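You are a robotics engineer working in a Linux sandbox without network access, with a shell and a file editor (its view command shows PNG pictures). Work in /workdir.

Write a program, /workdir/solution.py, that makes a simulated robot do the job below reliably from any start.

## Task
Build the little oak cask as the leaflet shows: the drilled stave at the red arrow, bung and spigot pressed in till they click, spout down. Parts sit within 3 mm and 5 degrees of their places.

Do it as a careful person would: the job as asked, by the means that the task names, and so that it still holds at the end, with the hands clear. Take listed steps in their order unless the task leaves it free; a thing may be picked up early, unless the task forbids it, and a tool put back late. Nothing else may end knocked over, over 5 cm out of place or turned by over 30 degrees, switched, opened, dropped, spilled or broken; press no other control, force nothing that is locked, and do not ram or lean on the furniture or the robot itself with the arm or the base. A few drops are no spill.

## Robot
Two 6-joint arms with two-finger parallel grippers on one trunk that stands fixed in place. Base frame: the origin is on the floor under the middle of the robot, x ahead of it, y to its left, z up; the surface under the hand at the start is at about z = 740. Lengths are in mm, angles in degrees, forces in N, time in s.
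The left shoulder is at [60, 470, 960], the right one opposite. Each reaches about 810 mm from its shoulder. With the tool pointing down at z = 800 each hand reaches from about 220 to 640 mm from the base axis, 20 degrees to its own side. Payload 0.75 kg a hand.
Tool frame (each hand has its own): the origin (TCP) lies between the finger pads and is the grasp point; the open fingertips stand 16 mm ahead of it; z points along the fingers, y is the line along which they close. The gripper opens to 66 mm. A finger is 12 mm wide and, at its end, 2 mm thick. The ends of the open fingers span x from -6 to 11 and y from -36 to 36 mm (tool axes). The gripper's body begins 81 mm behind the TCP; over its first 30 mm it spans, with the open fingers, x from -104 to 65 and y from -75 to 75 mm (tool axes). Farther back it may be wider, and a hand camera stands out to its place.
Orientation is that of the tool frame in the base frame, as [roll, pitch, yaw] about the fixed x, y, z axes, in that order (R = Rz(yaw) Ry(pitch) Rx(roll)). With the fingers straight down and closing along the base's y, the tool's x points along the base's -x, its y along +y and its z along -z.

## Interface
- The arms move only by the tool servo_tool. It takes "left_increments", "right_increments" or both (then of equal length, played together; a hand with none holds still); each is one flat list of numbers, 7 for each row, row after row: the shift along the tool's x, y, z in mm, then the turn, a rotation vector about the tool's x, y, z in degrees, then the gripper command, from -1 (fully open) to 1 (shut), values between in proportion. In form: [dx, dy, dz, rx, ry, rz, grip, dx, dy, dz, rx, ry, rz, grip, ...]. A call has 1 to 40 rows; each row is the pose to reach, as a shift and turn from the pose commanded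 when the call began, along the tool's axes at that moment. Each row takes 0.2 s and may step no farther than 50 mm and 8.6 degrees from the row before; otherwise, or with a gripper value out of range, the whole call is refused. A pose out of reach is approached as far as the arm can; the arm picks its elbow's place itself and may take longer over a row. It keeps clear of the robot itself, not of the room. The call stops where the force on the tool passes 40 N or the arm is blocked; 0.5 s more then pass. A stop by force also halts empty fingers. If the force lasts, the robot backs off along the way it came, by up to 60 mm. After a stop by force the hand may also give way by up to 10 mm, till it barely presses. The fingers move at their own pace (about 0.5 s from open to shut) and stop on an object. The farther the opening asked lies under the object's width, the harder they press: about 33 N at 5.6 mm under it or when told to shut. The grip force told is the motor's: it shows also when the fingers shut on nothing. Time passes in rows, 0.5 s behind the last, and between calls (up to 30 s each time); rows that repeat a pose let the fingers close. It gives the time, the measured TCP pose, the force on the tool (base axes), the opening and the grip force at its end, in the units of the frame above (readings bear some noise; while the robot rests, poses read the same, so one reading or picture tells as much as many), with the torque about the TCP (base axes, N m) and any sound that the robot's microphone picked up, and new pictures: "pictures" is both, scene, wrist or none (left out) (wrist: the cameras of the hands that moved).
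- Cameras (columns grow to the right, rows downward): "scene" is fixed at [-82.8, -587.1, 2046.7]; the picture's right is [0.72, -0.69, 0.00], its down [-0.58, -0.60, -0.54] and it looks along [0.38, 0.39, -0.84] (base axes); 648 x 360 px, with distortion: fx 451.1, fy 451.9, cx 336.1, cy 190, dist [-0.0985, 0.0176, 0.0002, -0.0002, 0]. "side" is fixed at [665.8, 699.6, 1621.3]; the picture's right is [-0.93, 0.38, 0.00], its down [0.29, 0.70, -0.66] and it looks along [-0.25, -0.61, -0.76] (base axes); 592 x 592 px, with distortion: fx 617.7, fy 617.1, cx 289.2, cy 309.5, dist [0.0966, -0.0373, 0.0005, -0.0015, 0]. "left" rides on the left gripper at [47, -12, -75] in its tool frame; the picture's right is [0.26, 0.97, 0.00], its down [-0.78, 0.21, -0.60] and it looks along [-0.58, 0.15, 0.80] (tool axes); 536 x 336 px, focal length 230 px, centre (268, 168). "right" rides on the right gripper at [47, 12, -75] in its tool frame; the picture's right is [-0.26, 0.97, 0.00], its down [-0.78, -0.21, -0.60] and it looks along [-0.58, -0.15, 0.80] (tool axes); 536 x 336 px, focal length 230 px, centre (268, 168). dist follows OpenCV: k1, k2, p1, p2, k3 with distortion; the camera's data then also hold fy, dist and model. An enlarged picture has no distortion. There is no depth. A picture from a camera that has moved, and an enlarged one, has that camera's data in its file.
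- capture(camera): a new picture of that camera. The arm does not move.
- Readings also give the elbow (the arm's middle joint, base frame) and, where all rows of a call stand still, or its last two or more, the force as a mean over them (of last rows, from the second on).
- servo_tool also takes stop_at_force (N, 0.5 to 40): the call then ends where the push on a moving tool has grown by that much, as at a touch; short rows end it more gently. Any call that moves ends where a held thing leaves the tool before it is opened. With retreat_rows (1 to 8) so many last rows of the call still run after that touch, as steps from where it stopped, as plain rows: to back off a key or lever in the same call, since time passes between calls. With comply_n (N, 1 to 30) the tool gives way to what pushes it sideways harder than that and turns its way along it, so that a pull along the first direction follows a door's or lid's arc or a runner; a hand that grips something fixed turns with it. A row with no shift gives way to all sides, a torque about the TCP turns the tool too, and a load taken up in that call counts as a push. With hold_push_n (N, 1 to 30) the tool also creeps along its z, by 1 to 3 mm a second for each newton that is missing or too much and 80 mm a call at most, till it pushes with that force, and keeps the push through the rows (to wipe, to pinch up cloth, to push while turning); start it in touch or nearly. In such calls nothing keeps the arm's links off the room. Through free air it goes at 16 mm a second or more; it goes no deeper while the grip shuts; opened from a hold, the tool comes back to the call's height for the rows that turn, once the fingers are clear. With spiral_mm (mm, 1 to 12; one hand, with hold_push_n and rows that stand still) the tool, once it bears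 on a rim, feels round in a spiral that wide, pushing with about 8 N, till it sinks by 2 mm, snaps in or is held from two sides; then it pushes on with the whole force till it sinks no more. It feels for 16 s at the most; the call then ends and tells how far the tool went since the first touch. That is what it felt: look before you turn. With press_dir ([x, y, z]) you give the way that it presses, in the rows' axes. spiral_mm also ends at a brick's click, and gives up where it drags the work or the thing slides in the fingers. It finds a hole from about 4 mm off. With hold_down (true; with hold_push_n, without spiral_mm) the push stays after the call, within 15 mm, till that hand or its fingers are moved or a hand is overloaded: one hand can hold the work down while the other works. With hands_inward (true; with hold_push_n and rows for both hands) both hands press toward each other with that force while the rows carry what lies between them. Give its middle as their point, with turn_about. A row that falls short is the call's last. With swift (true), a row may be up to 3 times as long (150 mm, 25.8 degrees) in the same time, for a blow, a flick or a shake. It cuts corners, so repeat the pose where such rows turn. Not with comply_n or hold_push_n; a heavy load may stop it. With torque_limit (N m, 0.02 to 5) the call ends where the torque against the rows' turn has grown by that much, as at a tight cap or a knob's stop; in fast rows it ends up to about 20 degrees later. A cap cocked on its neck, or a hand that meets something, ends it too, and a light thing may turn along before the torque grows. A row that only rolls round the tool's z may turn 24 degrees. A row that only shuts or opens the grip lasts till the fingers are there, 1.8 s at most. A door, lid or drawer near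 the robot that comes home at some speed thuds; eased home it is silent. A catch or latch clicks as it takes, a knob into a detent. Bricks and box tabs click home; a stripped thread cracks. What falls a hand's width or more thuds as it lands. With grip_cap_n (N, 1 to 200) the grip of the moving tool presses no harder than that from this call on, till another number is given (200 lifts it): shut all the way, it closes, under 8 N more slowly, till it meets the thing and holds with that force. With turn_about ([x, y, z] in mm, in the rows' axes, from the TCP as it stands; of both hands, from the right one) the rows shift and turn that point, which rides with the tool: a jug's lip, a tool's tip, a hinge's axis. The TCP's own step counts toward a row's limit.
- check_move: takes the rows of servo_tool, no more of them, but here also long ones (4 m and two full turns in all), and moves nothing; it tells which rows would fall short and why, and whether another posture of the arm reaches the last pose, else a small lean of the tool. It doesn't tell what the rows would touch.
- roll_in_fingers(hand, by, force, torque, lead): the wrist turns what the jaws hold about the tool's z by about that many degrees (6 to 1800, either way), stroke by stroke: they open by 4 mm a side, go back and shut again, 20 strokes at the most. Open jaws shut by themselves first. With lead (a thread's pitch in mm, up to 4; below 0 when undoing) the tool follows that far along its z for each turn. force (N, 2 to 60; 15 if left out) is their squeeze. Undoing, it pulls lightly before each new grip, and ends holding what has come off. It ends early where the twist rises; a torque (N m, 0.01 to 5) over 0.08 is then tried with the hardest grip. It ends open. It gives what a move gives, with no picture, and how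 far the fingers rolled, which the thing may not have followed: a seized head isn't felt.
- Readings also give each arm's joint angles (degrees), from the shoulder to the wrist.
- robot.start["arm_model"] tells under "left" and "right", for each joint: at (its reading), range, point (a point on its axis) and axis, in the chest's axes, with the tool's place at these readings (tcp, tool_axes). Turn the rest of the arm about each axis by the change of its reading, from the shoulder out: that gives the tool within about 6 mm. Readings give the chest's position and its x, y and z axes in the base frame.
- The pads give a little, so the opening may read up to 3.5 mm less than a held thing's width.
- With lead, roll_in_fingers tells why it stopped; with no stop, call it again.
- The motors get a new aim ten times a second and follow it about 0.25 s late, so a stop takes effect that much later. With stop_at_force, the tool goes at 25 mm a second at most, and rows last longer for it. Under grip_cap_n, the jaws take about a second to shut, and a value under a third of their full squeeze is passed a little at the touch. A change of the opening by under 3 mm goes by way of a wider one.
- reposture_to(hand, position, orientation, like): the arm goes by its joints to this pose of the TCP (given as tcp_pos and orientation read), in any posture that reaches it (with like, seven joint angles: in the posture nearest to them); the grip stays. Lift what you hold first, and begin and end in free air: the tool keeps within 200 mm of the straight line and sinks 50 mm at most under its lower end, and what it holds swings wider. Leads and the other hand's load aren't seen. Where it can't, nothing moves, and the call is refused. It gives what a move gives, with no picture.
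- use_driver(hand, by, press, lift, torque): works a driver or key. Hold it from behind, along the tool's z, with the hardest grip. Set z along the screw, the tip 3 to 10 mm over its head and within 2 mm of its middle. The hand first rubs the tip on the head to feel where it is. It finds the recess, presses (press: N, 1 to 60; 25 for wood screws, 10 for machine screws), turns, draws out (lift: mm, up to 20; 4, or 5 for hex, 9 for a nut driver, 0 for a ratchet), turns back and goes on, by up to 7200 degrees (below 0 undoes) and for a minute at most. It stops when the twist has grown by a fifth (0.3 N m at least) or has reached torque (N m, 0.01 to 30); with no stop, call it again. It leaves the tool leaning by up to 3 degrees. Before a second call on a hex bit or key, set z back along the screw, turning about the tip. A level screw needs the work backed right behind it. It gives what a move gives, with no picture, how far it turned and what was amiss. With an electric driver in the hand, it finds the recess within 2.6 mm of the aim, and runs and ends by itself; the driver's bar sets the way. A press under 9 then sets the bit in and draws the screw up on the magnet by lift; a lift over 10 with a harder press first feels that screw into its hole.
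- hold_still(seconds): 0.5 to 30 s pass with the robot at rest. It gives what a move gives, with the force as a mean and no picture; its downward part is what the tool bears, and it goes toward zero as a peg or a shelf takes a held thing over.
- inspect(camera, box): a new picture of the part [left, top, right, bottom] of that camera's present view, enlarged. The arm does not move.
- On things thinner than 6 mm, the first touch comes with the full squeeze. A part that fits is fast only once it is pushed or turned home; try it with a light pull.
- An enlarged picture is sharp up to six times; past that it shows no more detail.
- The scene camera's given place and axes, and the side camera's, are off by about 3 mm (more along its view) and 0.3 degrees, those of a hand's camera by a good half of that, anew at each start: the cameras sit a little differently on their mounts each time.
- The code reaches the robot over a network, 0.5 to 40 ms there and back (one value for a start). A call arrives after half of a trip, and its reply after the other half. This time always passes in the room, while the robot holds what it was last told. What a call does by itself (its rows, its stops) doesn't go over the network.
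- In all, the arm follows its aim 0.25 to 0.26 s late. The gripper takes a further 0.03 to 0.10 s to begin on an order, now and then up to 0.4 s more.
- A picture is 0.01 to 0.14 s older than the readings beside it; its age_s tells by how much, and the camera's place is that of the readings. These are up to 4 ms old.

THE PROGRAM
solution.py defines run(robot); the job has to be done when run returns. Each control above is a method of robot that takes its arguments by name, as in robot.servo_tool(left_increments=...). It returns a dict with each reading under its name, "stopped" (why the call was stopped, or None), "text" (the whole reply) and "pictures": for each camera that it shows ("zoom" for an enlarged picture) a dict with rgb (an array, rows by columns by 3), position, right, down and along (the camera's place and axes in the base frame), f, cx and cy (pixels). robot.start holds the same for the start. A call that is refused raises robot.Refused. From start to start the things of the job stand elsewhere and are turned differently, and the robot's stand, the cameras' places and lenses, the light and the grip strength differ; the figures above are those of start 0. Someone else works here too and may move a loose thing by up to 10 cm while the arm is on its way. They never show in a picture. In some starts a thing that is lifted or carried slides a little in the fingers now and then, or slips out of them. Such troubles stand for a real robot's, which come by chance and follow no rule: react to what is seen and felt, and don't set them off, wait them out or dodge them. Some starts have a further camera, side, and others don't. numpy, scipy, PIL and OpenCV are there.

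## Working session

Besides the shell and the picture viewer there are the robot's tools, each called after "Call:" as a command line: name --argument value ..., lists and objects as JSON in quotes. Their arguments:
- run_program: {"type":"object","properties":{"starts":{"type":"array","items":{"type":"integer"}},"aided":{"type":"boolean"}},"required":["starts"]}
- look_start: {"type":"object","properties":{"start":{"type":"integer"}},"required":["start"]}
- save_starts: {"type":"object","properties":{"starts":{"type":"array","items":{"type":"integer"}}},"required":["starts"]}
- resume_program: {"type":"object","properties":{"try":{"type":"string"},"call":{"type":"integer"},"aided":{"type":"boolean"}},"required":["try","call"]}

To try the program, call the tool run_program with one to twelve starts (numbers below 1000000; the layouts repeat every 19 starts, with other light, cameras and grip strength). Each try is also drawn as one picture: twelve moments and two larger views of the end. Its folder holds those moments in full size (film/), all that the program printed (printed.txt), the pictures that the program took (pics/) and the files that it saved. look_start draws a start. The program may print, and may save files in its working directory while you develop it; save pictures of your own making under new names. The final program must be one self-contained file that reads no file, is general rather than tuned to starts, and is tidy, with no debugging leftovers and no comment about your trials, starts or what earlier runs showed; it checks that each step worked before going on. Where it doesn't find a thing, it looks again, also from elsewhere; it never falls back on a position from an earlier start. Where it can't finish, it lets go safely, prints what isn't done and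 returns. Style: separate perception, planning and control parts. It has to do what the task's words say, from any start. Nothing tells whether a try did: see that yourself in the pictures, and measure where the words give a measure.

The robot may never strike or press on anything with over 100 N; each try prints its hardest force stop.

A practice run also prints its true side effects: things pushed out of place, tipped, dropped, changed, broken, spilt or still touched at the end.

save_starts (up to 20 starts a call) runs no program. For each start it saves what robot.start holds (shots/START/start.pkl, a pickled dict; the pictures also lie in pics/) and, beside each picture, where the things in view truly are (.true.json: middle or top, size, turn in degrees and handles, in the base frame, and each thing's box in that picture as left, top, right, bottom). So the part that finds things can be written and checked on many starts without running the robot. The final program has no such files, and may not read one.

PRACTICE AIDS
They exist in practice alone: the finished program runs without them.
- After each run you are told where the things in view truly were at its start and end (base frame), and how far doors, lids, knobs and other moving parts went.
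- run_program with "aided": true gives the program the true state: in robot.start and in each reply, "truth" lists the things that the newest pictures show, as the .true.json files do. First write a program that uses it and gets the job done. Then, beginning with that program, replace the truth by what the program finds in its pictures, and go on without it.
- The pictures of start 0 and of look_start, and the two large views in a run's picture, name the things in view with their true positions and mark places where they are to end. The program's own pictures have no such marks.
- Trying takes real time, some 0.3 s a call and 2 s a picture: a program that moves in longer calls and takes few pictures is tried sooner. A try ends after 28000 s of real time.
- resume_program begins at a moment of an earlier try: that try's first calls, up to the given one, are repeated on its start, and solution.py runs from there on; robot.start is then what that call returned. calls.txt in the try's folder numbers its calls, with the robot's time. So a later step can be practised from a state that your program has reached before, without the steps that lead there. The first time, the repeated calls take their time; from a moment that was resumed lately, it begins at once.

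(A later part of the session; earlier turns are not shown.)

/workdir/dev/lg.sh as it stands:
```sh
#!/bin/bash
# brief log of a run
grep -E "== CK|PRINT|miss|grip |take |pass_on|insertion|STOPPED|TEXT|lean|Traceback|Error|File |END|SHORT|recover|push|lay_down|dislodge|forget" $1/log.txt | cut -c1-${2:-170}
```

```bash
cd /workdir; for s in 2 4 7 14 17; do echo "=== $s"; dev/lg.sh runs/021_start$s 135 | grep -v "joints allow" | grep -v "== CK" | head -52; done | cut -c1-5,18-
```

```text
=== 2
  60   dislodge bung@[-219.  201.  -35.]
  63   PRINT Setback: the bung can be neither gripped nor dragged.
  66   dislodge bung@[-220.  202.  -35.]
  69   PRINT Setback: the bung can be neither gripped nor dragged.
  75   dislodge bung@[-220.  201.  -35.]
  78   PRINT Setback: the bung can be neither gripped nor dragged.
  81   dislodge bung@[-220.  201.  -35.]
  84   PRINT Setback: the bung can be neither gripped nor dragged.
  87   dislodge bung@[-220.  202.  -35.]
  90   PRINT Setback: the bung can be neither gripped nor dragged.
  93   dislodge bung@[-220.  202.  -35.]
  96   PRINT Setback: the bung can be neither gripped nor dragged.
  99   dislodge bung@[-218.  202.  -36.]
 102   PRINT Setback: the bung can be neither gripped nor dragged.
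 105   dislodge bung@[-220.  201.  -35.]
 108   PRINT Setback: the bung can be neither gripped nor dragged.
 111   dislodge bung@[-218.  202.  -36.]
 114   PRINT Setback: the bung can be neither gripped nor dragged.
 117   dislodge bung@[-219.  202.  -35.]
 120   PRINT Setback: the bung can be neither gripped nor dragged.
 123   dislodge bung@[-218.  202.  -36.]
 126   PRINT Setback: the bung can be neither gripped nor dragged.
 129   dislodge bung@[-218.  202.  -37.]
 132   PRINT Setback: the bung can be neither gripped nor dragged.
 135   dislodge bung@[-218.  201.  -36.]
 138   PRINT Setback: the bung can be neither gripped nor dragged.
 147   take tap stave@[-70. 191.  47.] G(left,w12,o30,c0.0,f224,p[ -1.   0. 110.],y[1. 0. 0.],z[ 0.    0.26 -0.97])
 153    grip left 0.0 -> 10.6 F [-0.5, 1.5, 4.3]
 155   insertion tap stave@[-72. 191.  71.] S(180) P(c0.5,s0,o24) G(left,w12,o66,c0.0,f-1,p[ -2.   1. 113.],y[1.   0.01 0.0
 166    miss [12.63  1.12  0.62] tip [ 0.48 -1.01 12.63] rot [ 0.25 -0.56] sd 0.3
 168   lean left [ 0. -0. -3.] F [-6.7, 5.9, -1.0] off [-1.38  1.76 -3.53] ok
 171   miss [5.22 0.51 0.92] tip [-0.46 -0.21  5.22] rot [0.69 0.61] sd 0.3
 172    lean left [ 0. -0. -5.] F [-5.1, 5.1, 6.9] off [ 0.73  0.93 -0.26] ok
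 175    miss [0.51 0.61 0.25] tip [-0.51 -0.35  0.51] rot [0.24 0.01] sd 0.3
 177   grip left 24.1 -> 24.7 F [6.7, -7.1, 0.1]
 182    miss fit tap stave 4 views 278/0.62/758 [0.46 0.4  0.15] home
 198   PRINT Setback: no spigot is to be seen.
 213   PRINT Setback: no spigot is to be seen.
 228   PRINT Setback: no spigot is to be seen.
 243   PRINT Setback: no spigot is to be seen.
 262   dislodge spigot@[-147.   -1.  -12.]
 271   PRINT Setback: the spigot isn't where it was.
 271   recover spigot@[-147.   -1.  -12.]
 271    forget spigot@[-147.   -1.  -12.]
 284   END 261 MB 1370 s {'capture': (92, 134), 'reposture_to': (2, 2), 'servo_tool': (118, 630), 'inspect': (72, 178)} 2 2
=== 4
  60   dislodge bung@[-137.  136.  -26.]
  63   PRINT Setback: the bung can be neither gripped nor dragged.
  66   dislodge bung@[-136.  136.  -27.]
  69   PRINT Setback: the bung can be neither gripped nor dragged.
  72   dislodge bung@[-136.  137.  -28.]
  75   PRINT Setback: the bung can be neither gripped nor dragged.
  78   dislodge bung@[-136.  137.  -28.]
  81   PRINT Setback: the bung can be neither gripped nor dragged.
  84   dislodge bung@[-136.  137.  -28.]
  87   PRINT Setback: the bung can be neither gripped nor dragged.
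  90   dislodge bung@[-136.  137.  -28.]
  93   PRINT Setback: the bung can be neither gripped nor dragged.
  96   dislodge bung@[-136.  136.  -29.]
  99    push bung@[-136.  136.  -28.] . . .
 102     grip left 0.0 -> 0.3 F [0.3, -1.7, 1.0]
 106     lean left [-0. -0. -5.] F [0.2, 2.6, 16.1] off [3.2  2.27 2.62] ok
 107     lean left [ 0.3 -3.  -5. ] F [-1.3, 9.3, 9.1] off [ 2.55 -1.33  0.3 ] ok
 119   dislodge bung@[-141.   90.  -26.]
 122    push bung@[-140.   89.  -27.] . . .
 125     grip left 0.0 -> 0.0 F [-4.8, 3.7, 0.6]
 129     lean left [-0. -0. -5.] F [-1.4, 3.8, 15.7] off [-0.83  3.05  0.92] ok
 130     lean left [-0.5  3.  -5. ] F [4.7, -5.0, -2.9] off [ -5.38  15.37 -15.25] ok
 139   dislodge bung@[-140.   89.  -26.]
 142    push bung@[-140.   88.  -26.] . . .
 145     grip left 0.0 -> 0.4 F [0.7, -1.3, -2.4]
 149     lean left [-0. -0. -5.] F [-1.7, 3.1, 14.1] off [-1.45  4.04 -0.12] ok
 150     lean left [-2.2 -2.  -5. ] F [-0.6, 2.6, 1.2] off [-17.05  -3.89 -10.  ] ok
 159   dislodge bung@[-157.   75.  -27.]
 162    push bung@[-157.   76.  -28.] . . .
 166     grip right 0.0 -> 0.0 F [0.0, -2.3, 1.9]
 170     lean right [-0. -0. -5.] F [-0.8, 2.6, 8.6] off [-6.98  3.35 -2.79] ok
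 171     lean right [ 1.2 -2.7 -5. ] F [1.9, 6.9, 3.2] off [ 15.87 -17.85 -14.73] ok
 183   PRINT Setback: the bung isn't where it was.
 183   recover bung@[-152.   63.  -27.]
 183    forget bung@[-152.   63.  -27.]
 183   PRINT Setback: no way for the right arm.
 183   PRINT Setback: no way for the right arm.
 183   PRINT Setback: no way for the right arm.
 183   PRINT Setback: no way for the right arm.
 200   PRINT Setback: no bung is to be seen.
 216   PRINT Setback: no bung is to be seen.
 225   take tap stave@[-71. 190.  47.] G(left,w15,o33,c0.0,f84,p[ 0.  0. 58.],y[1. 0. 0.],z[ 0.    0.87 -0.5 ])
 231    grip left 0.0 -> 13.0 F [-3.3, 1.4, 3.0]
 233   insertion tap stave@[-70. 190.  74.] S(180) P(c0.3,s0,o26) G(left,w14,o66,c0.0,f-1,p[-2.  0. 60.],y[ 1.    0.08 -0.0
 244    miss [17.32  1.03  0.45] tip [-0.13  1.02 17.32] rot [0.21 0.39] sd 0.45
 246   lean left [ 0. -0. -3.] F [3.2, -2.3, 3.5] off [-0.57  0.66 -6.15] ok
 248   miss [2.18 1.49 0.67] tip [-0.04 -1.49  2.18] rot [-0.6   0.25] sd 1.0
 249    lean left [ 0. -0. -5.] F [-1.4, 1.1, 12.4] off [0.33 0.19 0.34] ok
 251    miss [0.47 1.26 0.84] tip [-0.71  1.04  0.47] rot [0.72 0.17] sd 0.73
 253   grip left 26.4 -> 26.3 F [-0.5, 1.3, 0.6]
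 257    miss fit tap stave 3 views 116/0.60/336 [0.07 0.68 0.31] home
 267   PRINT Setback: the spigot isn't where it was.
=== 7
  68   take tap stave@[-71. 190.  47.] G(right,w9,o28,c0.1,f284,p[ -2.   0. 135.],y[-1. -0.  0.],z[ 0.   -0.87 -0.5 ])
  75    grip right 0.0 -> 8.1 F [-6.9, -6.0, 1.4]
  79    grip right 27.5 -> 27.1 F [-5.7, -5.4, 0.5]
  80   PRINT Setback: the tap stave doesn't come up.
  80   recover tap stave@[-70. 190.  46.]
  80    forget tap stave@[-70. 190.  46.]
 104   take tap stave@[-71. 190.  47.] G(right,w12,o30,c0.3,f214,p[ -1.   0. 110.],y[1. 0. 0.],z[ 0.   -0.87 -0.5 ])
 111    grip right 0.0 -> 10.5 F [-7.0, -7.4, 1.8]
 115    grip right 30.1 -> 30.7 F [-4.3, -3.5, 0.5]
 116   PRINT Setback: the tap stave doesn't come up.
 116   recover tap stave@[-70. 192.  46.]
 116    forget tap stave@[-70. 192.  46.]
 139   take tap stave@[-71. 191.  47.] G(right,w12,o30,c0.8,f143,p[-1.  0. 86.],y[-1. -0.  0.],z[ 0.   -0.87 -0.5 ])
 146    grip right 0.0 -> 10.8 F [-7.9, -8.3, 2.3]
 150    grip right 30.1 -> 30.7 F [1.8, 1.6, 1.4]
 151   PRINT Setback: the tap stave doesn't come up.
 151   recover tap stave@[-70. 191.  46.]
 151    forget tap stave@[-70. 191.  46.]
 174   take tap stave@[-80. 180.  50.] G(right,w12,o30,c0.0,f216,p[ -1.   0. 110.],y[1. 0. 0.],z[ 0.   -0.71 -0.71])
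 181    grip right 0.0 -> 10.7 F [-7.2, -7.7, 1.6]
 185    grip right 30.1 -> 30.5 F [-0.4, 0.3, 1.9]
 186   PRINT Setback: the tap stave doesn't come up.
 186   recover tap stave@[-79. 182.  49.]
 186    forget tap stave@[-79. 182.  49.]
 211   take tap stave@[-70. 191.  46.] G(right,w15,o33,c1.3,f80,p[ 0.  0. 58.],y[1. 0. 0.],z[ 0.   -0.87 -0.5 ])
 218    grip right 0.0 -> 13.3 F [-4.0, -6.3, 1.4]
 222    grip right 32.7 -> 32.2 F [-2.2, -2.6, 2.4]
 223   PRINT Setback: the tap stave doesn't come up.
 223   recover tap stave@[-71. 191.  47.]
 223    forget tap stave@[-71. 191.  47.]
 246   take tap stave@[-71. 190.  48.] G(left,w34,o52,c0.2,f266,p[  5.   0. 112.],y[0. 1. 0.],z[-0.87  0.   -0.5 ])
 252    grip left 0.0 -> 33.1 F [-2.0, 3.1, 2.2]
 254   insertion tap stave@[-72. 191.  73.] S(180) P(c1.0,s0,o47) G(left,w35,o66,c0.0,f-1,p[  6.  -0. 112.],y[0.   1.   0.0
 264    miss [19.6   1.22  0.49] tip [ 0.95 -0.76 19.6 ] rot [0.14 0.11] sd 0.28
 266   lean left [ 0. -0. -3.] F [-3.6, 9.8, 2.7] off [-0.01 -0.18 -8.4 ] ok
 268   miss [0.34 0.74 0.64] tip [-0.14 -0.73  0.34] rot [-0.41 -0.07] sd 0.31
 270   grip left 46.6 -> 47.0 F [-1.7, 4.3, 0.6]
 275    miss fit tap stave 4 views 290/0.55/970 [0.38 0.39 0.34] home
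 291    forget stave@[135.  32. -24.]
 291   PRINT Setback: no spigot is to be seen.
 306   PRINT Setback: no spigot is to be seen.
 306   END 239 MB 1333 s {'capture': (88, 131), 'reposture_to': (2, 2), 'servo_tool': (163, 801), 'inspect': (53, 99)} 2 2 
=== 1
  58   PRINT Setback: no hand can reach the place of the bung.
  58   PRINT Setback: no hand can reach the place of the bung.
  58   PRINT Setback: no hand can reach the place of the bung.
  58   PRINT Setback: no hand can reach the place of the bung.
  58   PRINT Setback: no hand can reach the place of the bung.
  58   PRINT Setback: no hand can reach the place of the bung.
  58   PRINT Setback: no hand can reach the place of the bung.
  58   PRINT Setback: no hand can reach the place of the bung.
  58   PRINT Setback: no hand can reach the place of the bung.
  58   PRINT Setback: no hand can reach the place of the bung.
  58   PRINT Setback: no hand can reach the place of the bung.
  58   PRINT Setback: no hand can reach the place of the bung.
  58   PRINT Setback: no hand can reach the place of the bung.
 127    forget stave@[-31. 168. -32.]
 127   PRINT Setback: no tap stave is to be seen.
 191   PRINT Setback: no tap stave is to be seen.
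 254   PRINT Setback: no tap stave is to be seen.
 318    forget spigot@[-147.   -0.  -10.]
 318    forget lid@[  -2. -162.  -32.]
 318   PRINT Setback: no tap stave is to be seen.
 318   END 236 MB 1309 s {'capture': (108, 155), 'reposture_to': (2, 2), 'servo_tool': (123, 719), 'inspect': (85, 122)} 2 
=== 1
  67   take tap stave@[-71. 190.  48.] G(left,w9,o28,c0.0,f294,p[ -2.   0. 135.],y[1. 0. 0.],z[ 0.    0.5  -0.87])
  74    grip left 0.0 -> 8.2 F [0.1, 0.3, 5.1]
  79   insertion tap stave@[-71. 192.  75.] S(180) P(c0.6,s0,o22) G(left,w10,o66,c0.0,f-1,p[ -2.   1. 137.],y[1.   0.03 0. 
  90    miss [13.24  0.26  0.51] tip [ 0.25 -0.06 13.24] rot [-0.07 -0.5 ] sd 0.31
  92   lean left [ 0. -0. -3.] F [-2.0, 1.6, 0.7] off [-0.96  1.63 -7.21] ok
  94   miss [1.32 0.32 1.33] tip [0.15 0.28 1.32] rot [0.71 0.37] sd 0.31
  96   grip left 21.7 -> 22.6 F [-0.2, 0.2, 0.6]
 100    miss fit tap stave 3 views 179/0.62/480 [0.71 0.74 1.41] home
 103   take spigot@[-148.    1.  -11.] G(right,w15,o33,c0.2,f44,p[-22.   0.   4.],y[0. 1. 0.],z[ 0.26  0.   -0.97])
 111    grip right 0.0 -> 23.8 F [-4.6, -8.6, 1.2]
 113    grip right 33.0 -> 32.8 F [-2.3, -3.2, 1.0]
 114   PRINT Setback: the spigot wasn't gripped as planned.
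 114   recover spigot@[-147.   -1.  -11.]
 114    forget spigot@[-147.   -1.  -11.]
 130   take spigot@[-147.    1.  -12.] G(right,w15,o33,c0.3,f32,p[-24.   0.   2.],y[0. 1. 0.],z[ 0.87  0.   -0.5 ])
 132   PRINT Setback: the spigot isn't to be seen.
 135   take spigot@[-147.    1.  -11.] G(right,w15,o33,c1.5,f40,p[-22.   0.   4.],y[0. 1. 0.],z[ 0.5   0.   -0.87])
 141    grip right 0.0 -> 23.6 F [-3.4, -5.5, 1.5]
 143    grip right 33.0 -> 32.9 F [-0.7, -2.8, 0.4]
 144   PRINT Setback: the spigot wasn't gripped as planned.
 144   recover spigot@[-147.   -0.  -11.]
 144    forget spigot@[-147.   -0.  -11.]
 160   take spigot@[-147.   -0.  -10.] G(left,w15,o33,c1.7,f32,p[-24.   0.   2.],y[0. 1. 0.],z[ 0.87  0.   -0.5 ])
 167    grip left 0.0 -> 24.0 F [-3.6, 7.7, 3.4]
 169    grip left 33.0 -> 32.7 F [0.1, 2.7, 0.6]
 170   PRINT Setback: the spigot wasn't gripped as planned.
 170   recover spigot@[-148.   -0.  -10.]
 170    forget spigot@[-148.   -0.  -10.]
 188   take spigot@[-147.   -0.  -10.] G(right,w15,o33,c3.0,f44,p[-22.   0.   4.],y[0. 1. 0.],z[ 0.26  0.   -0.97])
 195    grip right 0.0 -> 15.0 F [-4.6, -8.1, 2.0]
 197   insertion spigot@[-147.   -2.   14.] S(180) P(c0.1,s0,o28) G(right,w16,o66,c0.0,f-1,p[-22.   1.   5.],y[-0.    1.   
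 208    miss [17.74  1.24  0.44] tip [-17.74  -0.71  -1.02] rot [-0.41 -0.13] sd 0.35
 210   lean right [3. 0. 0.] F [-3.1, -3.1, -0.2] off [11.44 -7.19  1.51] ok
 212   miss [-5.26  8.29  1.07] tip [ 5.26 -8.07  1.89] rot [ 0.43 -0.55] sd 0.49
 213    lean right [8. 0. 0.] F [-12.2, -8.6, -1.6] off [ 16.59 -10.79   2.05] ok
 216    miss [-13.05  10.69   1.86] tip [ 13.05 -10.47   2.18] rot [ 0.25 -0.05] sd 0.47
 217    lean right [14.  0.  0.] F [-7.2, -1.8, -6.5] off [ 51.63 -32.76   5.82] ok
 220    miss [-52.27  35.67   4.5 ] tip [ 52.27 -34.99   6.93] rot [ 0.54 -2.91] sd 2.35
 221    lean right [20.  0.  0.] F [-6.5, -1.3, -6.7] off [ 73.53 -46.76   9.8 ] ok
 225    miss UNSEEN [-74.03  51.6    7.36] tip [ 74.03 -50.23  11.81] rot [ 2.   -3.85] sd 2.4
 229    miss UNSEEN [-74.03  51.6    7.36] tip [ 74.03 -50.23  11.81] rot [ 2.   -3.85] sd 2.61
 239    lean right [26.  0.  0.] F [1.5, 1.4, -2.6] off [107.65 -71.31  20.81] ok
 241    miss [-107.67   79.97    9.44] tip [107.67 -76.48  23.38] rot [ 1.44 -1.97] sd 2.45
 242    lean right [32.   0.1  0. ] F [6.9, 6.4, -2.2] off [127.26 -85.61  28.42] ok
 245    miss [-127.43   97.28   13.23] tip [127.43 -91.43  33.22] rot [ 4.15 -7.77] sd 2.44
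 247   grip right 28.5 -> 28.8 F [-5.3, -4.7, -0.5]
 250    miss fit spigot 1 views -27/0.00/107 [-0.1   0.14  0.2 ] home
 255    miss fit spigot 1 views -27/0.00/107 [-0.1   0.14  0.2 ] home
 255   PRINT Setback: the spigot isn't where it was.
 255   recover spigot@[-73.  -0.  54.]
 255    forget spigot@[-73.  -0.  54.]
 292   PRINT Setback: no spigot is to be seen.
```

```bash
cd /workdir && ls && wc -l src/*.py && ls runs | tail -20 && cat dev/mk.sh
```

```text
dev
old
pics
runs
shots
solution.py
src
start0
tmp
   290 src/a_geom.py
    75 src/b_arm.py
   135 src/c_kit.py
   222 src/d_vision.py
   217 src/e_world.py
   257 src/f_find.py
   174 src/g1_plan.py
   527 src/g2_grips.py
   241 src/h_control.py
   320 src/i_eyes.py
   274 src/j_skills.py
   237 src/k_job.py
  2969 total
017_start3
018_start0
018_start1
018_start3
018_start9
019_start0
019_start1
019_start2
019_start3
019_start4
019_start6
020_start0
021_start0
021_start13
021_start14
021_start17
021_start2
021_start3
021_start4
021_start7
#!/bin/bash
cd /workdir; echo "${1:-{\}}" > dev/cfg.json; cat src/*.py dev/rec.py > solution.py; python -c "import ast;ast.parse(open('solution.py').read())"; cat dev/cfg.json
```

```bash
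cd /workdir && cat src/a_geom.py src/b_arm.py src/c_kit.py
```

```text
import copy
import itertools
from collections import Counter
from dataclasses import dataclass, field, replace
from functools import cached_property

import cv2
import numpy as np
from scipy.linalg import block_diag
from scipy.sparse.csgraph import dijkstra
from scipy.spatial import ConvexHull, cKDTree
from scipy.spatial.transform import Rotation

# ======================================================================================
# Geometry. Lengths are in mm and angles in degrees; a pose is a 4 x 4 matrix.
# ======================================================================================

X, Y, Z = np.eye(3)


def norm(v):
    return np.linalg.norm(v, axis=-1)


def dot(a, b):
    return np.einsum("...i,...i->...", a, b)


def unit(v):
    v = np.asarray(v, float)
    return v / np.maximum(norm(v), 1e-12)[..., None]


def rot(vector):
    """The rotation matrix of a rotation vector, or one for each of several."""
    vector = np.array(vector, float)
    return Rotation.from_rotvec(vector.reshape(-1, 3), degrees=True).as_matrix().reshape(vector.shape + (3,))


def rotvec(matrix):
    rotations = Rotation.from_matrix(matrix[..., :3, :3].reshape(-1, 3, 3))
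    return rotations.as_rotvec(degrees=True).reshape(matrix.shape[:-2] + (3,))


def pose(position=(0, 0, 0), rotation=np.eye(3)):
    """One pose, or a stack of them."""
    stack = np.broadcast_shapes(np.shape(position)[:-1], np.shape(rotation)[:-2])
    result = np.zeros(stack + (4, 4))
    result[..., :3, :3], result[..., :3, 3], result[..., 3, 3] = rotation, position, 1
    return result


def turn(vector):
    return pose(rotation=rot(vector))


def frame(position, z, y):
    """The pose whose z axis lies along z and whose y axis lies as near as it can to y."""
    z = unit(z)
    x = unit(np.cross(y, z))
    return pose(position, np.stack(np.broadcast_arrays(x, np.cross(z, x), z), -1))


def inv(p):
    back = np.swapaxes(p[..., :3, :3], -1, -2)
    return pose(-(back @ p[..., :3, 3:])[..., 0], back)


def apply(p, points):
    """The points as carried by a pose, or by each of a stack of poses."""
    points = np.asarray(points, float)
    origin = p[..., :3, 3] if points.ndim == 1 else p[..., None, :3, 3]
    return points @ np.swapaxes(p[..., :3, :3], -1, -2) + origin


def nudged(p, twist):
    """The pose shifted by twist[:3] and turned about its origin by twist[3:], in base axes."""
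    return pose(p[..., :3, 3] + twist[..., :3], rot(twist[..., 3:]) @ p[..., :3, :3])


def twist_between(a, b):
    return np.concatenate([b[..., :3, 3] - a[..., :3, 3], rotvec(b @ inv(a))], -1)


def gap(a, b):
    """How far two poses lie apart: (mm, degrees)."""
    twist = twist_between(a, b)
    return norm(twist[..., :3]), norm(twist[..., 3:])


def angle(a, b):
    return np.degrees(np.arccos(np.clip(dot(unit(a), unit(b)), -1, 1)))


def heading(degrees):
    radians = np.radians(degrees)
    return np.stack([np.cos(radians), np.sin(radians), 0 * radians], -1)


def azimuth(v):
    return np.degrees(np.arctan2(v[1], v[0]))


def box(x0, x1, y0, y1, z0, z1):
    return np.array(list(itertools.product((x0, x1), (y0, y1), (z0, z1))), float)


def circle(radius, z, sides=24, start=0.0):
    return np.array([radius * heading(start + 360 * k / sides) + z * Z for k in range(sides)])


def lathe(profile, sides=24, start=0.0):
    """The corners of a round body, from (radius, z) pairs."""
    return np.vstack([circle(radius, z, sides, start) for radius, z in profile])


def ball(centre, radius):
    return centre + radius * np.vstack([np.eye(3), -np.eye(3)])


def rectangle(half_x, half_y, z):
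    return np.array([[half_x, half_y, z], [-half_x, half_y, z],
                     [-half_x, -half_y, z], [half_x, -half_y, z]], float)


class Solid:
    """A convex body: its corners, its faces as planes, and its edges with their faces."""

    def __init__(self, corners):
        self.corners = np.asarray(corners, float)
        hull = ConvexHull(self.corners)
        planes = hull.equations
        _, first = np.unique(np.round(planes * [200, 200, 200, 5]) + 0.0, axis=0, return_index=True)
        self.planes = planes[first]
        self.centre = (self.corners.min(0) + self.corners.max(0)) / 2
        self.radius = norm(self.corners - self.centre).max()
        self.edges = []
        for i, (simplex, neighbours) in enumerate(zip(hull.simplices, hull.neighbors)):
            for k, j in enumerate(neighbours):
                if i < j and planes[i, :3] @ planes[j, :3] < 0.9995:
                    self.edges.append((*np.delete(simplex, k), planes[i, :3], planes[j, :3]))

    @cached_property
    def skin(self):
        """Points spread over the surface, the corners among them."""
        spacing, points = np.clip(self.radius / 8, 2.5, 18), [self.corners]
        for a, b, c in self.corners[ConvexHull(self.corners).simplices]:
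            steps = int(2 * max(norm(a - b), norm(b - c), norm(c - a)) / spacing) + 1
            i, j = np.tril_indices(steps + 1)
            points.append(a + np.outer(i, b - a) / steps + np.outer(j, c - b) / steps)
        points = np.vstack(points)
        return points[np.unique(np.round(points / spacing), axis=0, return_index=True)[1]]

    def distance(self, points):
        """A lower bound of the points' distances, negative inside."""
        flat = points.reshape(-1, 3)
        return (self.planes[:, :3] @ flat.T + self.planes[:, 3:]).max(0).reshape(points.shape[:-1])

    def hides(self, eyes, points, slack):
        """Which points lie behind this body as seen from their eyes; slack grows the body."""
        hidden = passes_near(eyes, points, self.centre, self.radius + abs(slack))
        if hidden.any():
            outside = self.planes[:, :3] @ eyes[hidden].T + self.planes[:, 3:] - slack
            rate = self.planes[:, :3] @ (points - eyes)[hidden].T
            crossing = -outside / np.where(np.abs(rate) < 1e-9, 1e-9, rate)
            enter = np.where(rate <= -1e-9, crossing, 0).max(0)
            leave = np.where(rate > -1e-9, crossing, 1).min(0)
            hidden[hidden] = np.maximum(enter, 0) < np.minimum(leave, 1)
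        return hidden


def passes_near(starts, ends, centre, radius):
    rays, to_centre = ends - starts, centre - starts
    along = np.clip(dot(rays, to_centre) / dot(rays, rays), 0, 1)
    miss = rays * along[..., None] - to_centre
    return dot(miss, miss) < radius ** 2


class Shape:
    """A thing's form: convex solids, and points along the edges that a camera can show.

    marks are (corners of a closed line, normal) pairs: rims of holes and painted outlines.
    blocks are solids that hide and obstruct things but whose edges are not sought in pictures.
    patches are (points, normal, shade): where the surface is light (above 0) or dark (below 0).
    bulk, if given, are simpler solids that stand for the shape where it must not bump.
    """

    def __init__(self, solids=(), marks=(), blocks=(), spacing=3.0, bulk=(), patches=()):
        self.solids = [Solid(corners) for corners in (*solids, *blocks)]
        corners = np.vstack([solid.corners for solid in self.solids])
        self.bulk = [Solid(corners) for corners in bulk] or self.solids
        self.corners, self.spacing = corners, spacing
        self.patches = np.array([np.r_[point, n, shade] for points, normal, shade in patches
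                                 for point, n in zip(*np.broadcast_arrays(points, normal))]).reshape(-1, 7)
        self.centre = (corners.min(0) + corners.max(0)) / 2
        self.radius = norm(corners - self.centre).max()
        lines = [(solid.corners[a], solid.corners[b], n1, n2)
                 for solid in self.solids[:len(solids)] for a, b, n1, n2 in solid.edges]
        rows = self._sample(lines, spacing)
        points, n1, n2 = rows[:, :3], rows[:, 6:9], rows[:, 9:]
        rows = rows[self._ends_face(points, n1, n2) | self._ends_face(points, n2, n1)]
        lines = [(a, b, n, n) for loop, normal in marks
                 for a, b, n in zip(loop, np.roll(loop, -1, 0), np.broadcast_to(normal, loop.shape))]
        rows = np.vstack([rows, self._sample(lines, spacing)])
        self.points, self.tangents, self.normal1, self.normal2 = np.split(rows, 4, 1)
        bend = dot(self.normal1, self.normal2)
        self.rounded = (bend > 0.85) & (bend < 0.99999)

    @staticmethod
    def _sample(lines, spacing):
        rows = []
        for a, b, n1, n2 in lines:
            length = norm(b - a)
            if length > 1.2:
                count = max(1, round(length / spacing))
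                rows += [np.r_[a + (b - a) * (k + 0.5) / count, (b - a) / length, n1, n2]
                         for k in range(count)]
        return np.array(rows).reshape(-1, 12)

    def _ends_face(self, points, normal, other):
        """Whether an exposed face ends at these points, rather than running on flush."""
        outward = 0.3 * unit(other - normal * dot(normal, other)[:, None])
        exposed = self.distance(points - outward + 0.02 * normal) > 0
        meets_wall = self.distance(points + outward + 0.02 * normal) < 0
        drops_off = self.distance(points + outward - 0.02 * normal) > 0
        return exposed & (meets_wall | drops_off)

    def joined(self, bodies):
        """The same shape, with half of these bodies' edge points as well."""
        whole = copy.copy(self)
        for body in bodies:
            shape, back = body.shape, body.pose[:3, :3].T
            whole.points = np.vstack([whole.points, apply(body.pose, shape.points[::2])])
            whole.rounded = np.r_[whole.rounded, shape.rounded[::2]]
            for name in ("tangents", "normal1", "normal2"):
                setattr(whole, name, np.vstack([getattr(whole, name), getattr(shape, name)[::2] @ back]))
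        return whole

    def facing(self, eye):
        """The edge points that face the eye; of rounded surfaces, those on the outline."""
        to_eye = eye - self.points
        front1, front2 = dot(self.normal1, to_eye) > 0, dot(self.normal2, to_eye) > 0
        return np.flatnonzero(np.where(self.rounded, front1 != front2, front1 | front2))

    def distance(self, points):
        return np.min([solid.distance(points) for solid in self.solids], 0)

    def nudged(self, at, twist):
        """The pose after a twist about the shape's middle."""
        return nudged(at @ pose(self.centre), twist) @ pose(-self.centre)

    def twist(self, a, b):
        return twist_between(a @ pose(self.centre), b @ pose(self.centre))


class Body:
    """A shape at a pose; as an obstacle it counts as larger by its margin."""

    def __init__(self, name, shape, at, margin=0.0):
        self.name, self.shape, self.pose, self.margin = name, shape, at, margin

    @property
    def centre(self):
        return apply(self.pose, self.shape.centre)

    def moved(self, by):
        return Body(self.name, self.shape, by @ self.pose)

    def grown(self, margin):
        return Body(self.name, self.shape, self.pose, margin)

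    def hides(self, eyes, points, slack=0.0):
        hidden = passes_near(eyes, points, self.centre, self.shape.radius + abs(slack))
        if hidden.any():
            back = inv(self.pose)
            eyes = apply(back, np.broadcast_to(eyes, points.shape)[hidden])
            points = apply(back, points[hidden])
            hidden[hidden] = np.any([solid.hides(eyes, points, slack)
                                     for solid in self.shape.solids], 0)
        return hidden

    def distance(self, points):
        return self.shape.distance(apply(inv(self.pose), points))


def hidden_by(bodies, eyes, points, slack=-0.15):
    hidden = np.zeros(points.shape[:-1], bool)
    for body in bodies:
        hidden |= body.hides(eyes, points, slack)
    return hidden


# ======================================================================================
# Kinematics. Six joints: waist, shoulder, elbow, forearm roll, wrist pitch, tool roll.
# ======================================================================================

HANDS = ("left", "right")
OTHER = {"left": "right", "right": "left"}
SHOULDER = {"left": np.array([60.0, 470, 960]), "right": np.array([60.0, -470, 960])}
UPPER_ARM, FOREARM, HAND_LENGTH = np.array([59.55, 0, 300]), 300.0, 199.8
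JOINT_LOW = np.array([-170, -98, 28, -168, 9, -168])
JOINT_HIGH = np.array([170, 66, 172, 168, 105, 168])
CAMERA_MOUNT = {"left": pose([47, -12, -75], rot([-31.15, -23.98, 72.46])),
                "right": pose([47, 12, -75], rot([-25.68, -33.38, 100.81]))}

# The ways in which an arm differs from its readings, and how large each usually is.
OFFSET, PLAY, SHIFT, LEAN, LENGTH, SAG = (slice(0, 6), slice(6, 12), slice(12, 15),
                                          slice(15, 17), slice(17, 20), slice(20, 23))
ARM_ERROR_SIZE = np.array([1.2, 1.2, 1.2, 3, 3, 3] + [0.2, 0.1, 0.1, 0.25, 0.2, 0.3] + [4] * 3
                          + [0.3] * 2 + [1.5] * 3 + [0.6] * 3)


def spin(axis, degrees):
    """Rotation matrices about a coordinate axis, one for each angle."""
    radians = np.radians(degrees)
    i, j = (axis + 1) % 3, (axis + 2) % 3
    matrices = np.zeros(np.shape(radians) + (3, 3))
    matrices[..., axis, axis] = 1
    matrices[..., i, i] = matrices[..., j, j] = np.cos(radians)
    matrices[..., j, i] = np.sin(radians)
    matrices[..., i, j] = -np.sin(radians)
    return matrices


def forward(hand, joints, errors=np.zeros(len(ARM_ERROR_SIZE))):
    """The tool's pose and the elbow's place, for any number of postures or sets of errors."""
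    q = joints + errors[..., OFFSET] + errors[..., PLAY]
    upper = np.sin(np.radians(q[..., 1] + 11))
    fore = np.sin(np.radians(q[..., 1] + q[..., 2]))
    tool = (fore * np.cos(np.radians(q[..., 4])) + np.cos(np.radians(q[..., 1] + q[..., 2]))
            * np.sin(np.radians(q[..., 4])) * np.cos(np.radians(q[..., 3])))
    sag = errors[..., SAG] * np.stack([0.6 * upper + 0.4 * fore, fore, tool], -1)
    lean, stretch = errors[..., LEAN], 1 + errors[..., LENGTH] / 300
    axes = (spin(0, lean[..., 0]) @ spin(1, lean[..., 1]) @ spin(2, q[..., 0])
            @ spin(1, q[..., 1] + sag[..., 0]))
    elbow = SHOULDER[hand] + errors[..., SHIFT] + axes @ UPPER_ARM * stretch[..., :1]
    axes = axes @ spin(1, q[..., 2] + sag[..., 1] - 90)
    wrist = elbow + axes[..., 0] * FOREARM * stretch[..., 1:2]
    axes = axes @ spin(0, q[..., 3]) @ spin(1, q[..., 4] + sag[..., 2] * np.cos(np.radians(q[..., 3])))
    axes = axes @ spin(0, q[..., 5]) @ spin(1, 90)
    return pose(wrist + axes[..., 2] * HAND_LENGTH * stretch[..., 2:], axes), elbow


def backward(hand, tool):
    """The postures whose readings are these poses; the arm is straight where it falls short."""
    reach = tool[..., :3, 3] - HAND_LENGTH * tool[..., :3, 2] - SHOULDER[hand]
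    span, upper = norm(reach), norm(UPPER_ARM)
    crook = np.degrees(np.arctan2(UPPER_ARM[0], UPPER_ARM[2]))

    def corner(a, b, opposite):
        return np.degrees(np.arccos(np.clip((a * a + b * b - opposite ** 2) / (2 * a * b), -1, 1)))

    waist = np.degrees(np.arctan2(reach[..., 1], reach[..., 0]))
    shoulder = np.degrees(np.arccos(reach[..., 2] / span)) - corner(upper, span, FOREARM) - crook
    elbow = 180 - corner(upper, FOREARM, span) + crook
    rest = spin(1, 90 - shoulder - elbow) @ spin(2, -waist) @ tool[..., :3, :3] @ spin(1, -90)
    wrist = np.degrees([np.arctan2(rest[..., 1, 0], -rest[..., 2, 0]),
                        np.arccos(np.clip(rest[..., 0, 0], -1, 1)),
                        np.arctan2(rest[..., 0, 1], rest[..., 0, 2])])
    return np.stack([waist, shoulder, elbow, *wrist], -1)


def room_to_move(joints):
    """How many degrees the tightest joint has left; negative for a posture that can't be."""
    return np.minimum(joints - JOINT_LOW, JOINT_HIGH - joints).min(-1)


# ======================================================================================
# The shapes of the kit and of the robot.
# ======================================================================================

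# The kit's own frame has its origin in the middle of the base, just under the slots' chamfers.
BASE_TOP, MAT_LEVEL, TABLE_LEVEL, TABLE_EDGE = 0.7, -39.3, -49.3, -239.7
SLOT_RADIUS, TAP_SLOT = 52.6, 180
STAVE_HEIGHT, TENON_LENGTH, STAVE_INSIDE = 150, 14, -7.1
STAVE_STEPS = ((62.8, 0, 17), (60.2, 17, 73), (57.6, 73, 123.3), (55, 123.3, 150))
TAP_HOLE = np.array([7.6, 0, 54.6])
RACK_SLOTS = np.array([[x, 244.5 + 54 * k, -21.8] for x in (-69.9, 35.2) for k in range(-2, 3)])
STICK_HOLDER, SPIGOT_REST = np.array([-160, 243, -36.0]), np.array([-134.8, 0, -9.8])


def kit_shapes():
    """The kit as the cameras see it; the base, racks and holders alone; the mat and the table alone."""
    slot = rectangle(3.75, 9.25, 0) + SLOT_RADIUS * X
    marks = [(apply(turn(36 * k * Z), slot), Z) for k in range(10)]
    marks += [(circle(9.4, 0, 16), Z), (np.array([[-62, 0, 0], [-72, 9.5, 0], [-72, -9.5, 0]]), Z),
              (rectangle(154.2, 409.7, MAT_LEVEL) - 45.5 * X, Z), (circle(8.8, -17.8, 16) + [-160, 187.1, 0], Z)]
    solids = [lathe([(71.9, 0), (71.9, -19.8)], 20, 9), box(-79.6, 79.6, -79.6, 79.6, MAT_LEVEL, -19.8),
              box(-180, -140, 165.2, 265, MAT_LEVEL, -17.8), box(-159.3, -135.5, -11.8, 11.8, MAT_LEVEL, -17.8)]
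    solids += [box(x - 17.9, x + 17.9, 109.4, 378.9, MAT_LEVEL, -21.8) for x in set(RACK_SLOTS[:, 0])]
    marks += [(rectangle(4, 9.7, 0) + slot, Z) for slot in RACK_SLOTS]
    marks += [(np.array([[TABLE_EDGE, y, TABLE_LEVEL] for y in (-440, 440)]), np.array([Z, -Z]))]
    blocks = [box(-199.7, 108.7, -409.7, 409.7, TABLE_LEVEL, MAT_LEVEL),
              box(TABLE_EDGE, 600, -900, 900, TABLE_LEVEL - 40, TABLE_LEVEL)]
    return Shape(solids, marks, blocks, 4), Shape(blocks=solids), Shape(blocks=blocks)


def leaflet_shape():
    """An A3 sheet that leans back on its stand; the origin is the middle of its lower edge."""
    sheet = apply(turn(30 * Y), box(0, 2, -210, 210, 0, 297))
    stand = np.vstack([apply(turn(30 * Y), box(4, 5, -190, 190, 10, 200)), box(10, 190, -200, 200, 0, 1)])
    return Shape([sheet], blocks=[stand], spacing=10)


def tap_hole_marks():
    return [(apply(pose([x, 0, TAP_HOLE[2]], rot(90 * Y)), circle(radius, 0, 14)), np.sign(x) * X)
            for x, radius in ((STAVE_INSIDE, 5.5), (TAP_HOLE[0], 5.1), (TAP_HOLE[0], 9.5))]


def stave_shape(marks=()):
    """x points out of the cask and z up; the origin is in the shoulder, over the tenon."""
    solids = [box(-3.5, 3.5, -9, 9, -TENON_LENGTH, 0)]
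    for radius, low, high in STAVE_STEPS:
        section = np.vstack([radius * heading(np.linspace(-17.4, 17.4, 7)) - SLOT_RADIUS * X,
                             [[STAVE_INSIDE, -14.2, 0], [STAVE_INSIDE, 14.2, 0]]])
        solids.append(np.vstack([section + low * Z, section + high * Z]))
    middle = np.array([[0, y, z] for y in (-7, 7) for z in (10, 35, 80, 110, 140)])
    return Shape(solids, marks, bulk=[np.vstack(solids[1:]), solids[0]],
                 patches=[(middle + STAVE_INSIDE * X, -X, -0.5), (middle + 5 * X, X, 0.3)])


def stick_shape():
    """The origin is in the foot; the top end has no grooves."""
    return Shape([lathe([(8.6, 0), (8.6, 120)], 20)], spacing=2.5,
                 patches=[(circle(8.6, z, 6), circle(1, 0, 6), -0.4) for z in range(25, 120, 20)])


def hoop_shape(radius, height, wall=2.1):
    """The origin is in the middle of the lower rim."""
    pieces = [np.array([r * heading(15.0 * (k + j)) + z * Z for r in (radius - wall + 0.5, radius - 0.1)
                        for j in (0, 1) for z in (0, height)]) for k in range(24)]
    outward = circle(1, 0, 60, 3)
    rims = [(circle(radius, height, 60), Z), (circle(radius - wall, height, 60), Z),
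            (circle(radius, 0, 60), outward), (circle(radius - wall, 0, 60), -outward)]
    return Shape(marks=rims, blocks=pieces, spacing=7, bulk=[np.vstack(pieces[k:k + 2]) for k in range(0, 24, 2)])


def lid_shape():
    """The origin is in the underside of the rim."""
    return Shape([lathe([(43, -8), (43, 0)], 32), lathe([(55.2, 0), (55.2, 7.3)], 40),
                  lathe([(20, 7.3), (20, 23)])], [(circle(8.9, 23, 16), Z)], patches=[(circle(42, 7.3, 12), Z, 0.4)])


def bung_shape():
    """The origin is in the underside of the head."""
    return Shape([lathe([(6.9, -15), (8.5, -12.2), (8.5, 0)], 20),
                  lathe([(13.9, 0), (13.9, 11.7), (12.2, 14.1)])], spacing=2,
                 patches=[(circle(6, 14.1, 4), Z, -0.3), (circle(13.9, 6, 8), circle(1, 0, 8), -0.3),
                          (circle(8.5, -9, 8), circle(1, 0, 8), 0.3)])


def spigot_shape():
    """The plug points along x from the origin; the spout points down."""
    plug = apply(turn(90 * Y), lathe([(4.8, 0), (4.8, 9.6), (3.8, 13)], 16))
    return Shape([box(-39.1, 0, -7.5, 7.5, -7.4, 7.7), plug, box(-32.2, -7, -2.7, 2.7, 13.8, 21.7),
                  lathe([(4.8, -7.4), (3.9, -23.8)], 16) - 31 * X], spacing=2)


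def finger_solid(side, *sections):
    """A piece of a finger in the tool's frame, from cross-sections (z, least x, most x, least y, most y)."""
    return np.array([(x, side * y, z) for z, x0, x1, y0, y1 in sections for x in (x0, x1) for y in (y0, y1)])


def finger_shape(side):
    tip, knuckle = (15.5, -1, 8.8, 0, 1.8), (-42, -22.5, 26, 3.5, 26)
    return Shape(blocks=[finger_solid(side, tip, (0, -6.8, 13.4, 0, 8.3), knuckle),
                         finger_solid(side, knuckle, (-56, -28, 30, 4.5, 30), (-81, -18, 22, 4, 40))])


def open_fingers_shape():
    """The edges by which a hand's camera finds its own place on the hand."""
    def both(*sections):
        return [finger_solid(side, *sections) + side * FULL_OPENING / 2 * Y for side in (1, -1)]

    knuckle, window = (-40, -11, 22.3, 0, 17), np.array([[4.5, 0, -5.1], [14.1, 0, -40], [-2.2, 0, -40]])
    return Shape(both((15.5, -1, 8.8, 0, 1.8), knuckle),
                 [(window + side * FULL_OPENING / 2 * Y, -side * Y) for side in (1, -1)],
                 both(knuckle, (-52, -14, 31, 0, 23), (-81, -14, 31, 0, 36)), 1.5)


FULL_OPENING = 66.0
PAD, FINGERTIPS = np.array([2.5, 0, 6]), box(-1, 8.8, -1.8, 1.8, 15.5, 15.5)
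KIT, FIXTURES, FLOOR = kit_shapes()
WALLS = Shape(blocks=[box(-900, 600, -760, -715, -100, 1000), box(545, 600, -760, 900, -100, 1000)])
LEAFLET, OPEN_FINGERS = leaflet_shape(), open_fingers_shape()
STAVE, TAP_STAVE, STICK = stave_shape(), stave_shape(tap_hole_marks()), stick_shape()
TAP_HOLE_ONLY = Shape(marks=tap_hole_marks(), blocks=[box(-6, 6, -9, 9, 45, 64)])
HOOPS = {"iron hoop": hoop_shape(62.8, 20), "steel hoop": hoop_shape(60.3, 16), "brass hoop": hoop_shape(57.8, 16)}
LID, BUNG, SPIGOT = lid_shape(), bung_shape(), spigot_shape()
# What is left of a part without the end that goes into a hole.
CORES = {STAVE: Shape(blocks=[STAVE.bulk[0].corners]), STICK: Shape(blocks=[lathe([(8.6, 21), (8.6, 120)])]),
         BUNG: Shape(blocks=[BUNG.solids[1].corners]), SPIGOT: Shape(blocks=[SPIGOT.solids[0].corners])}
FINGERS = {side: finger_shape(side) for side in (1, -1)}
RAIL = np.vstack([box(-19, 22, -76, 76, -110, -77), box(-36, 30, -15, 15, -110, -77)])
BRACKET = np.array([[x, y, z] for y in (-24, 24) for x, z in ((-30, -110), (-104, -91), (-117, -120), (-108, -145), (-30, -145))])
PALM = Shape(blocks=[RAIL, box(-30, 32, -40, 40, -150, -110), BRACKET,
                     box(30, 63, -24, 24, -95, -65), box(-30, 30, -32, 32, -225, -150)])
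LIMB = Shape(blocks=[box(-32, 32, -32, 32, -20, 320)])
STAND = Body("stand", Shape(blocks=[box(-300, 170, -600, 600, 770, 835), box(0, 120, 410, 530, 835, 1000),
                                    box(0, 120, -530, -410, 835, 1000)]), np.eye(4))
```

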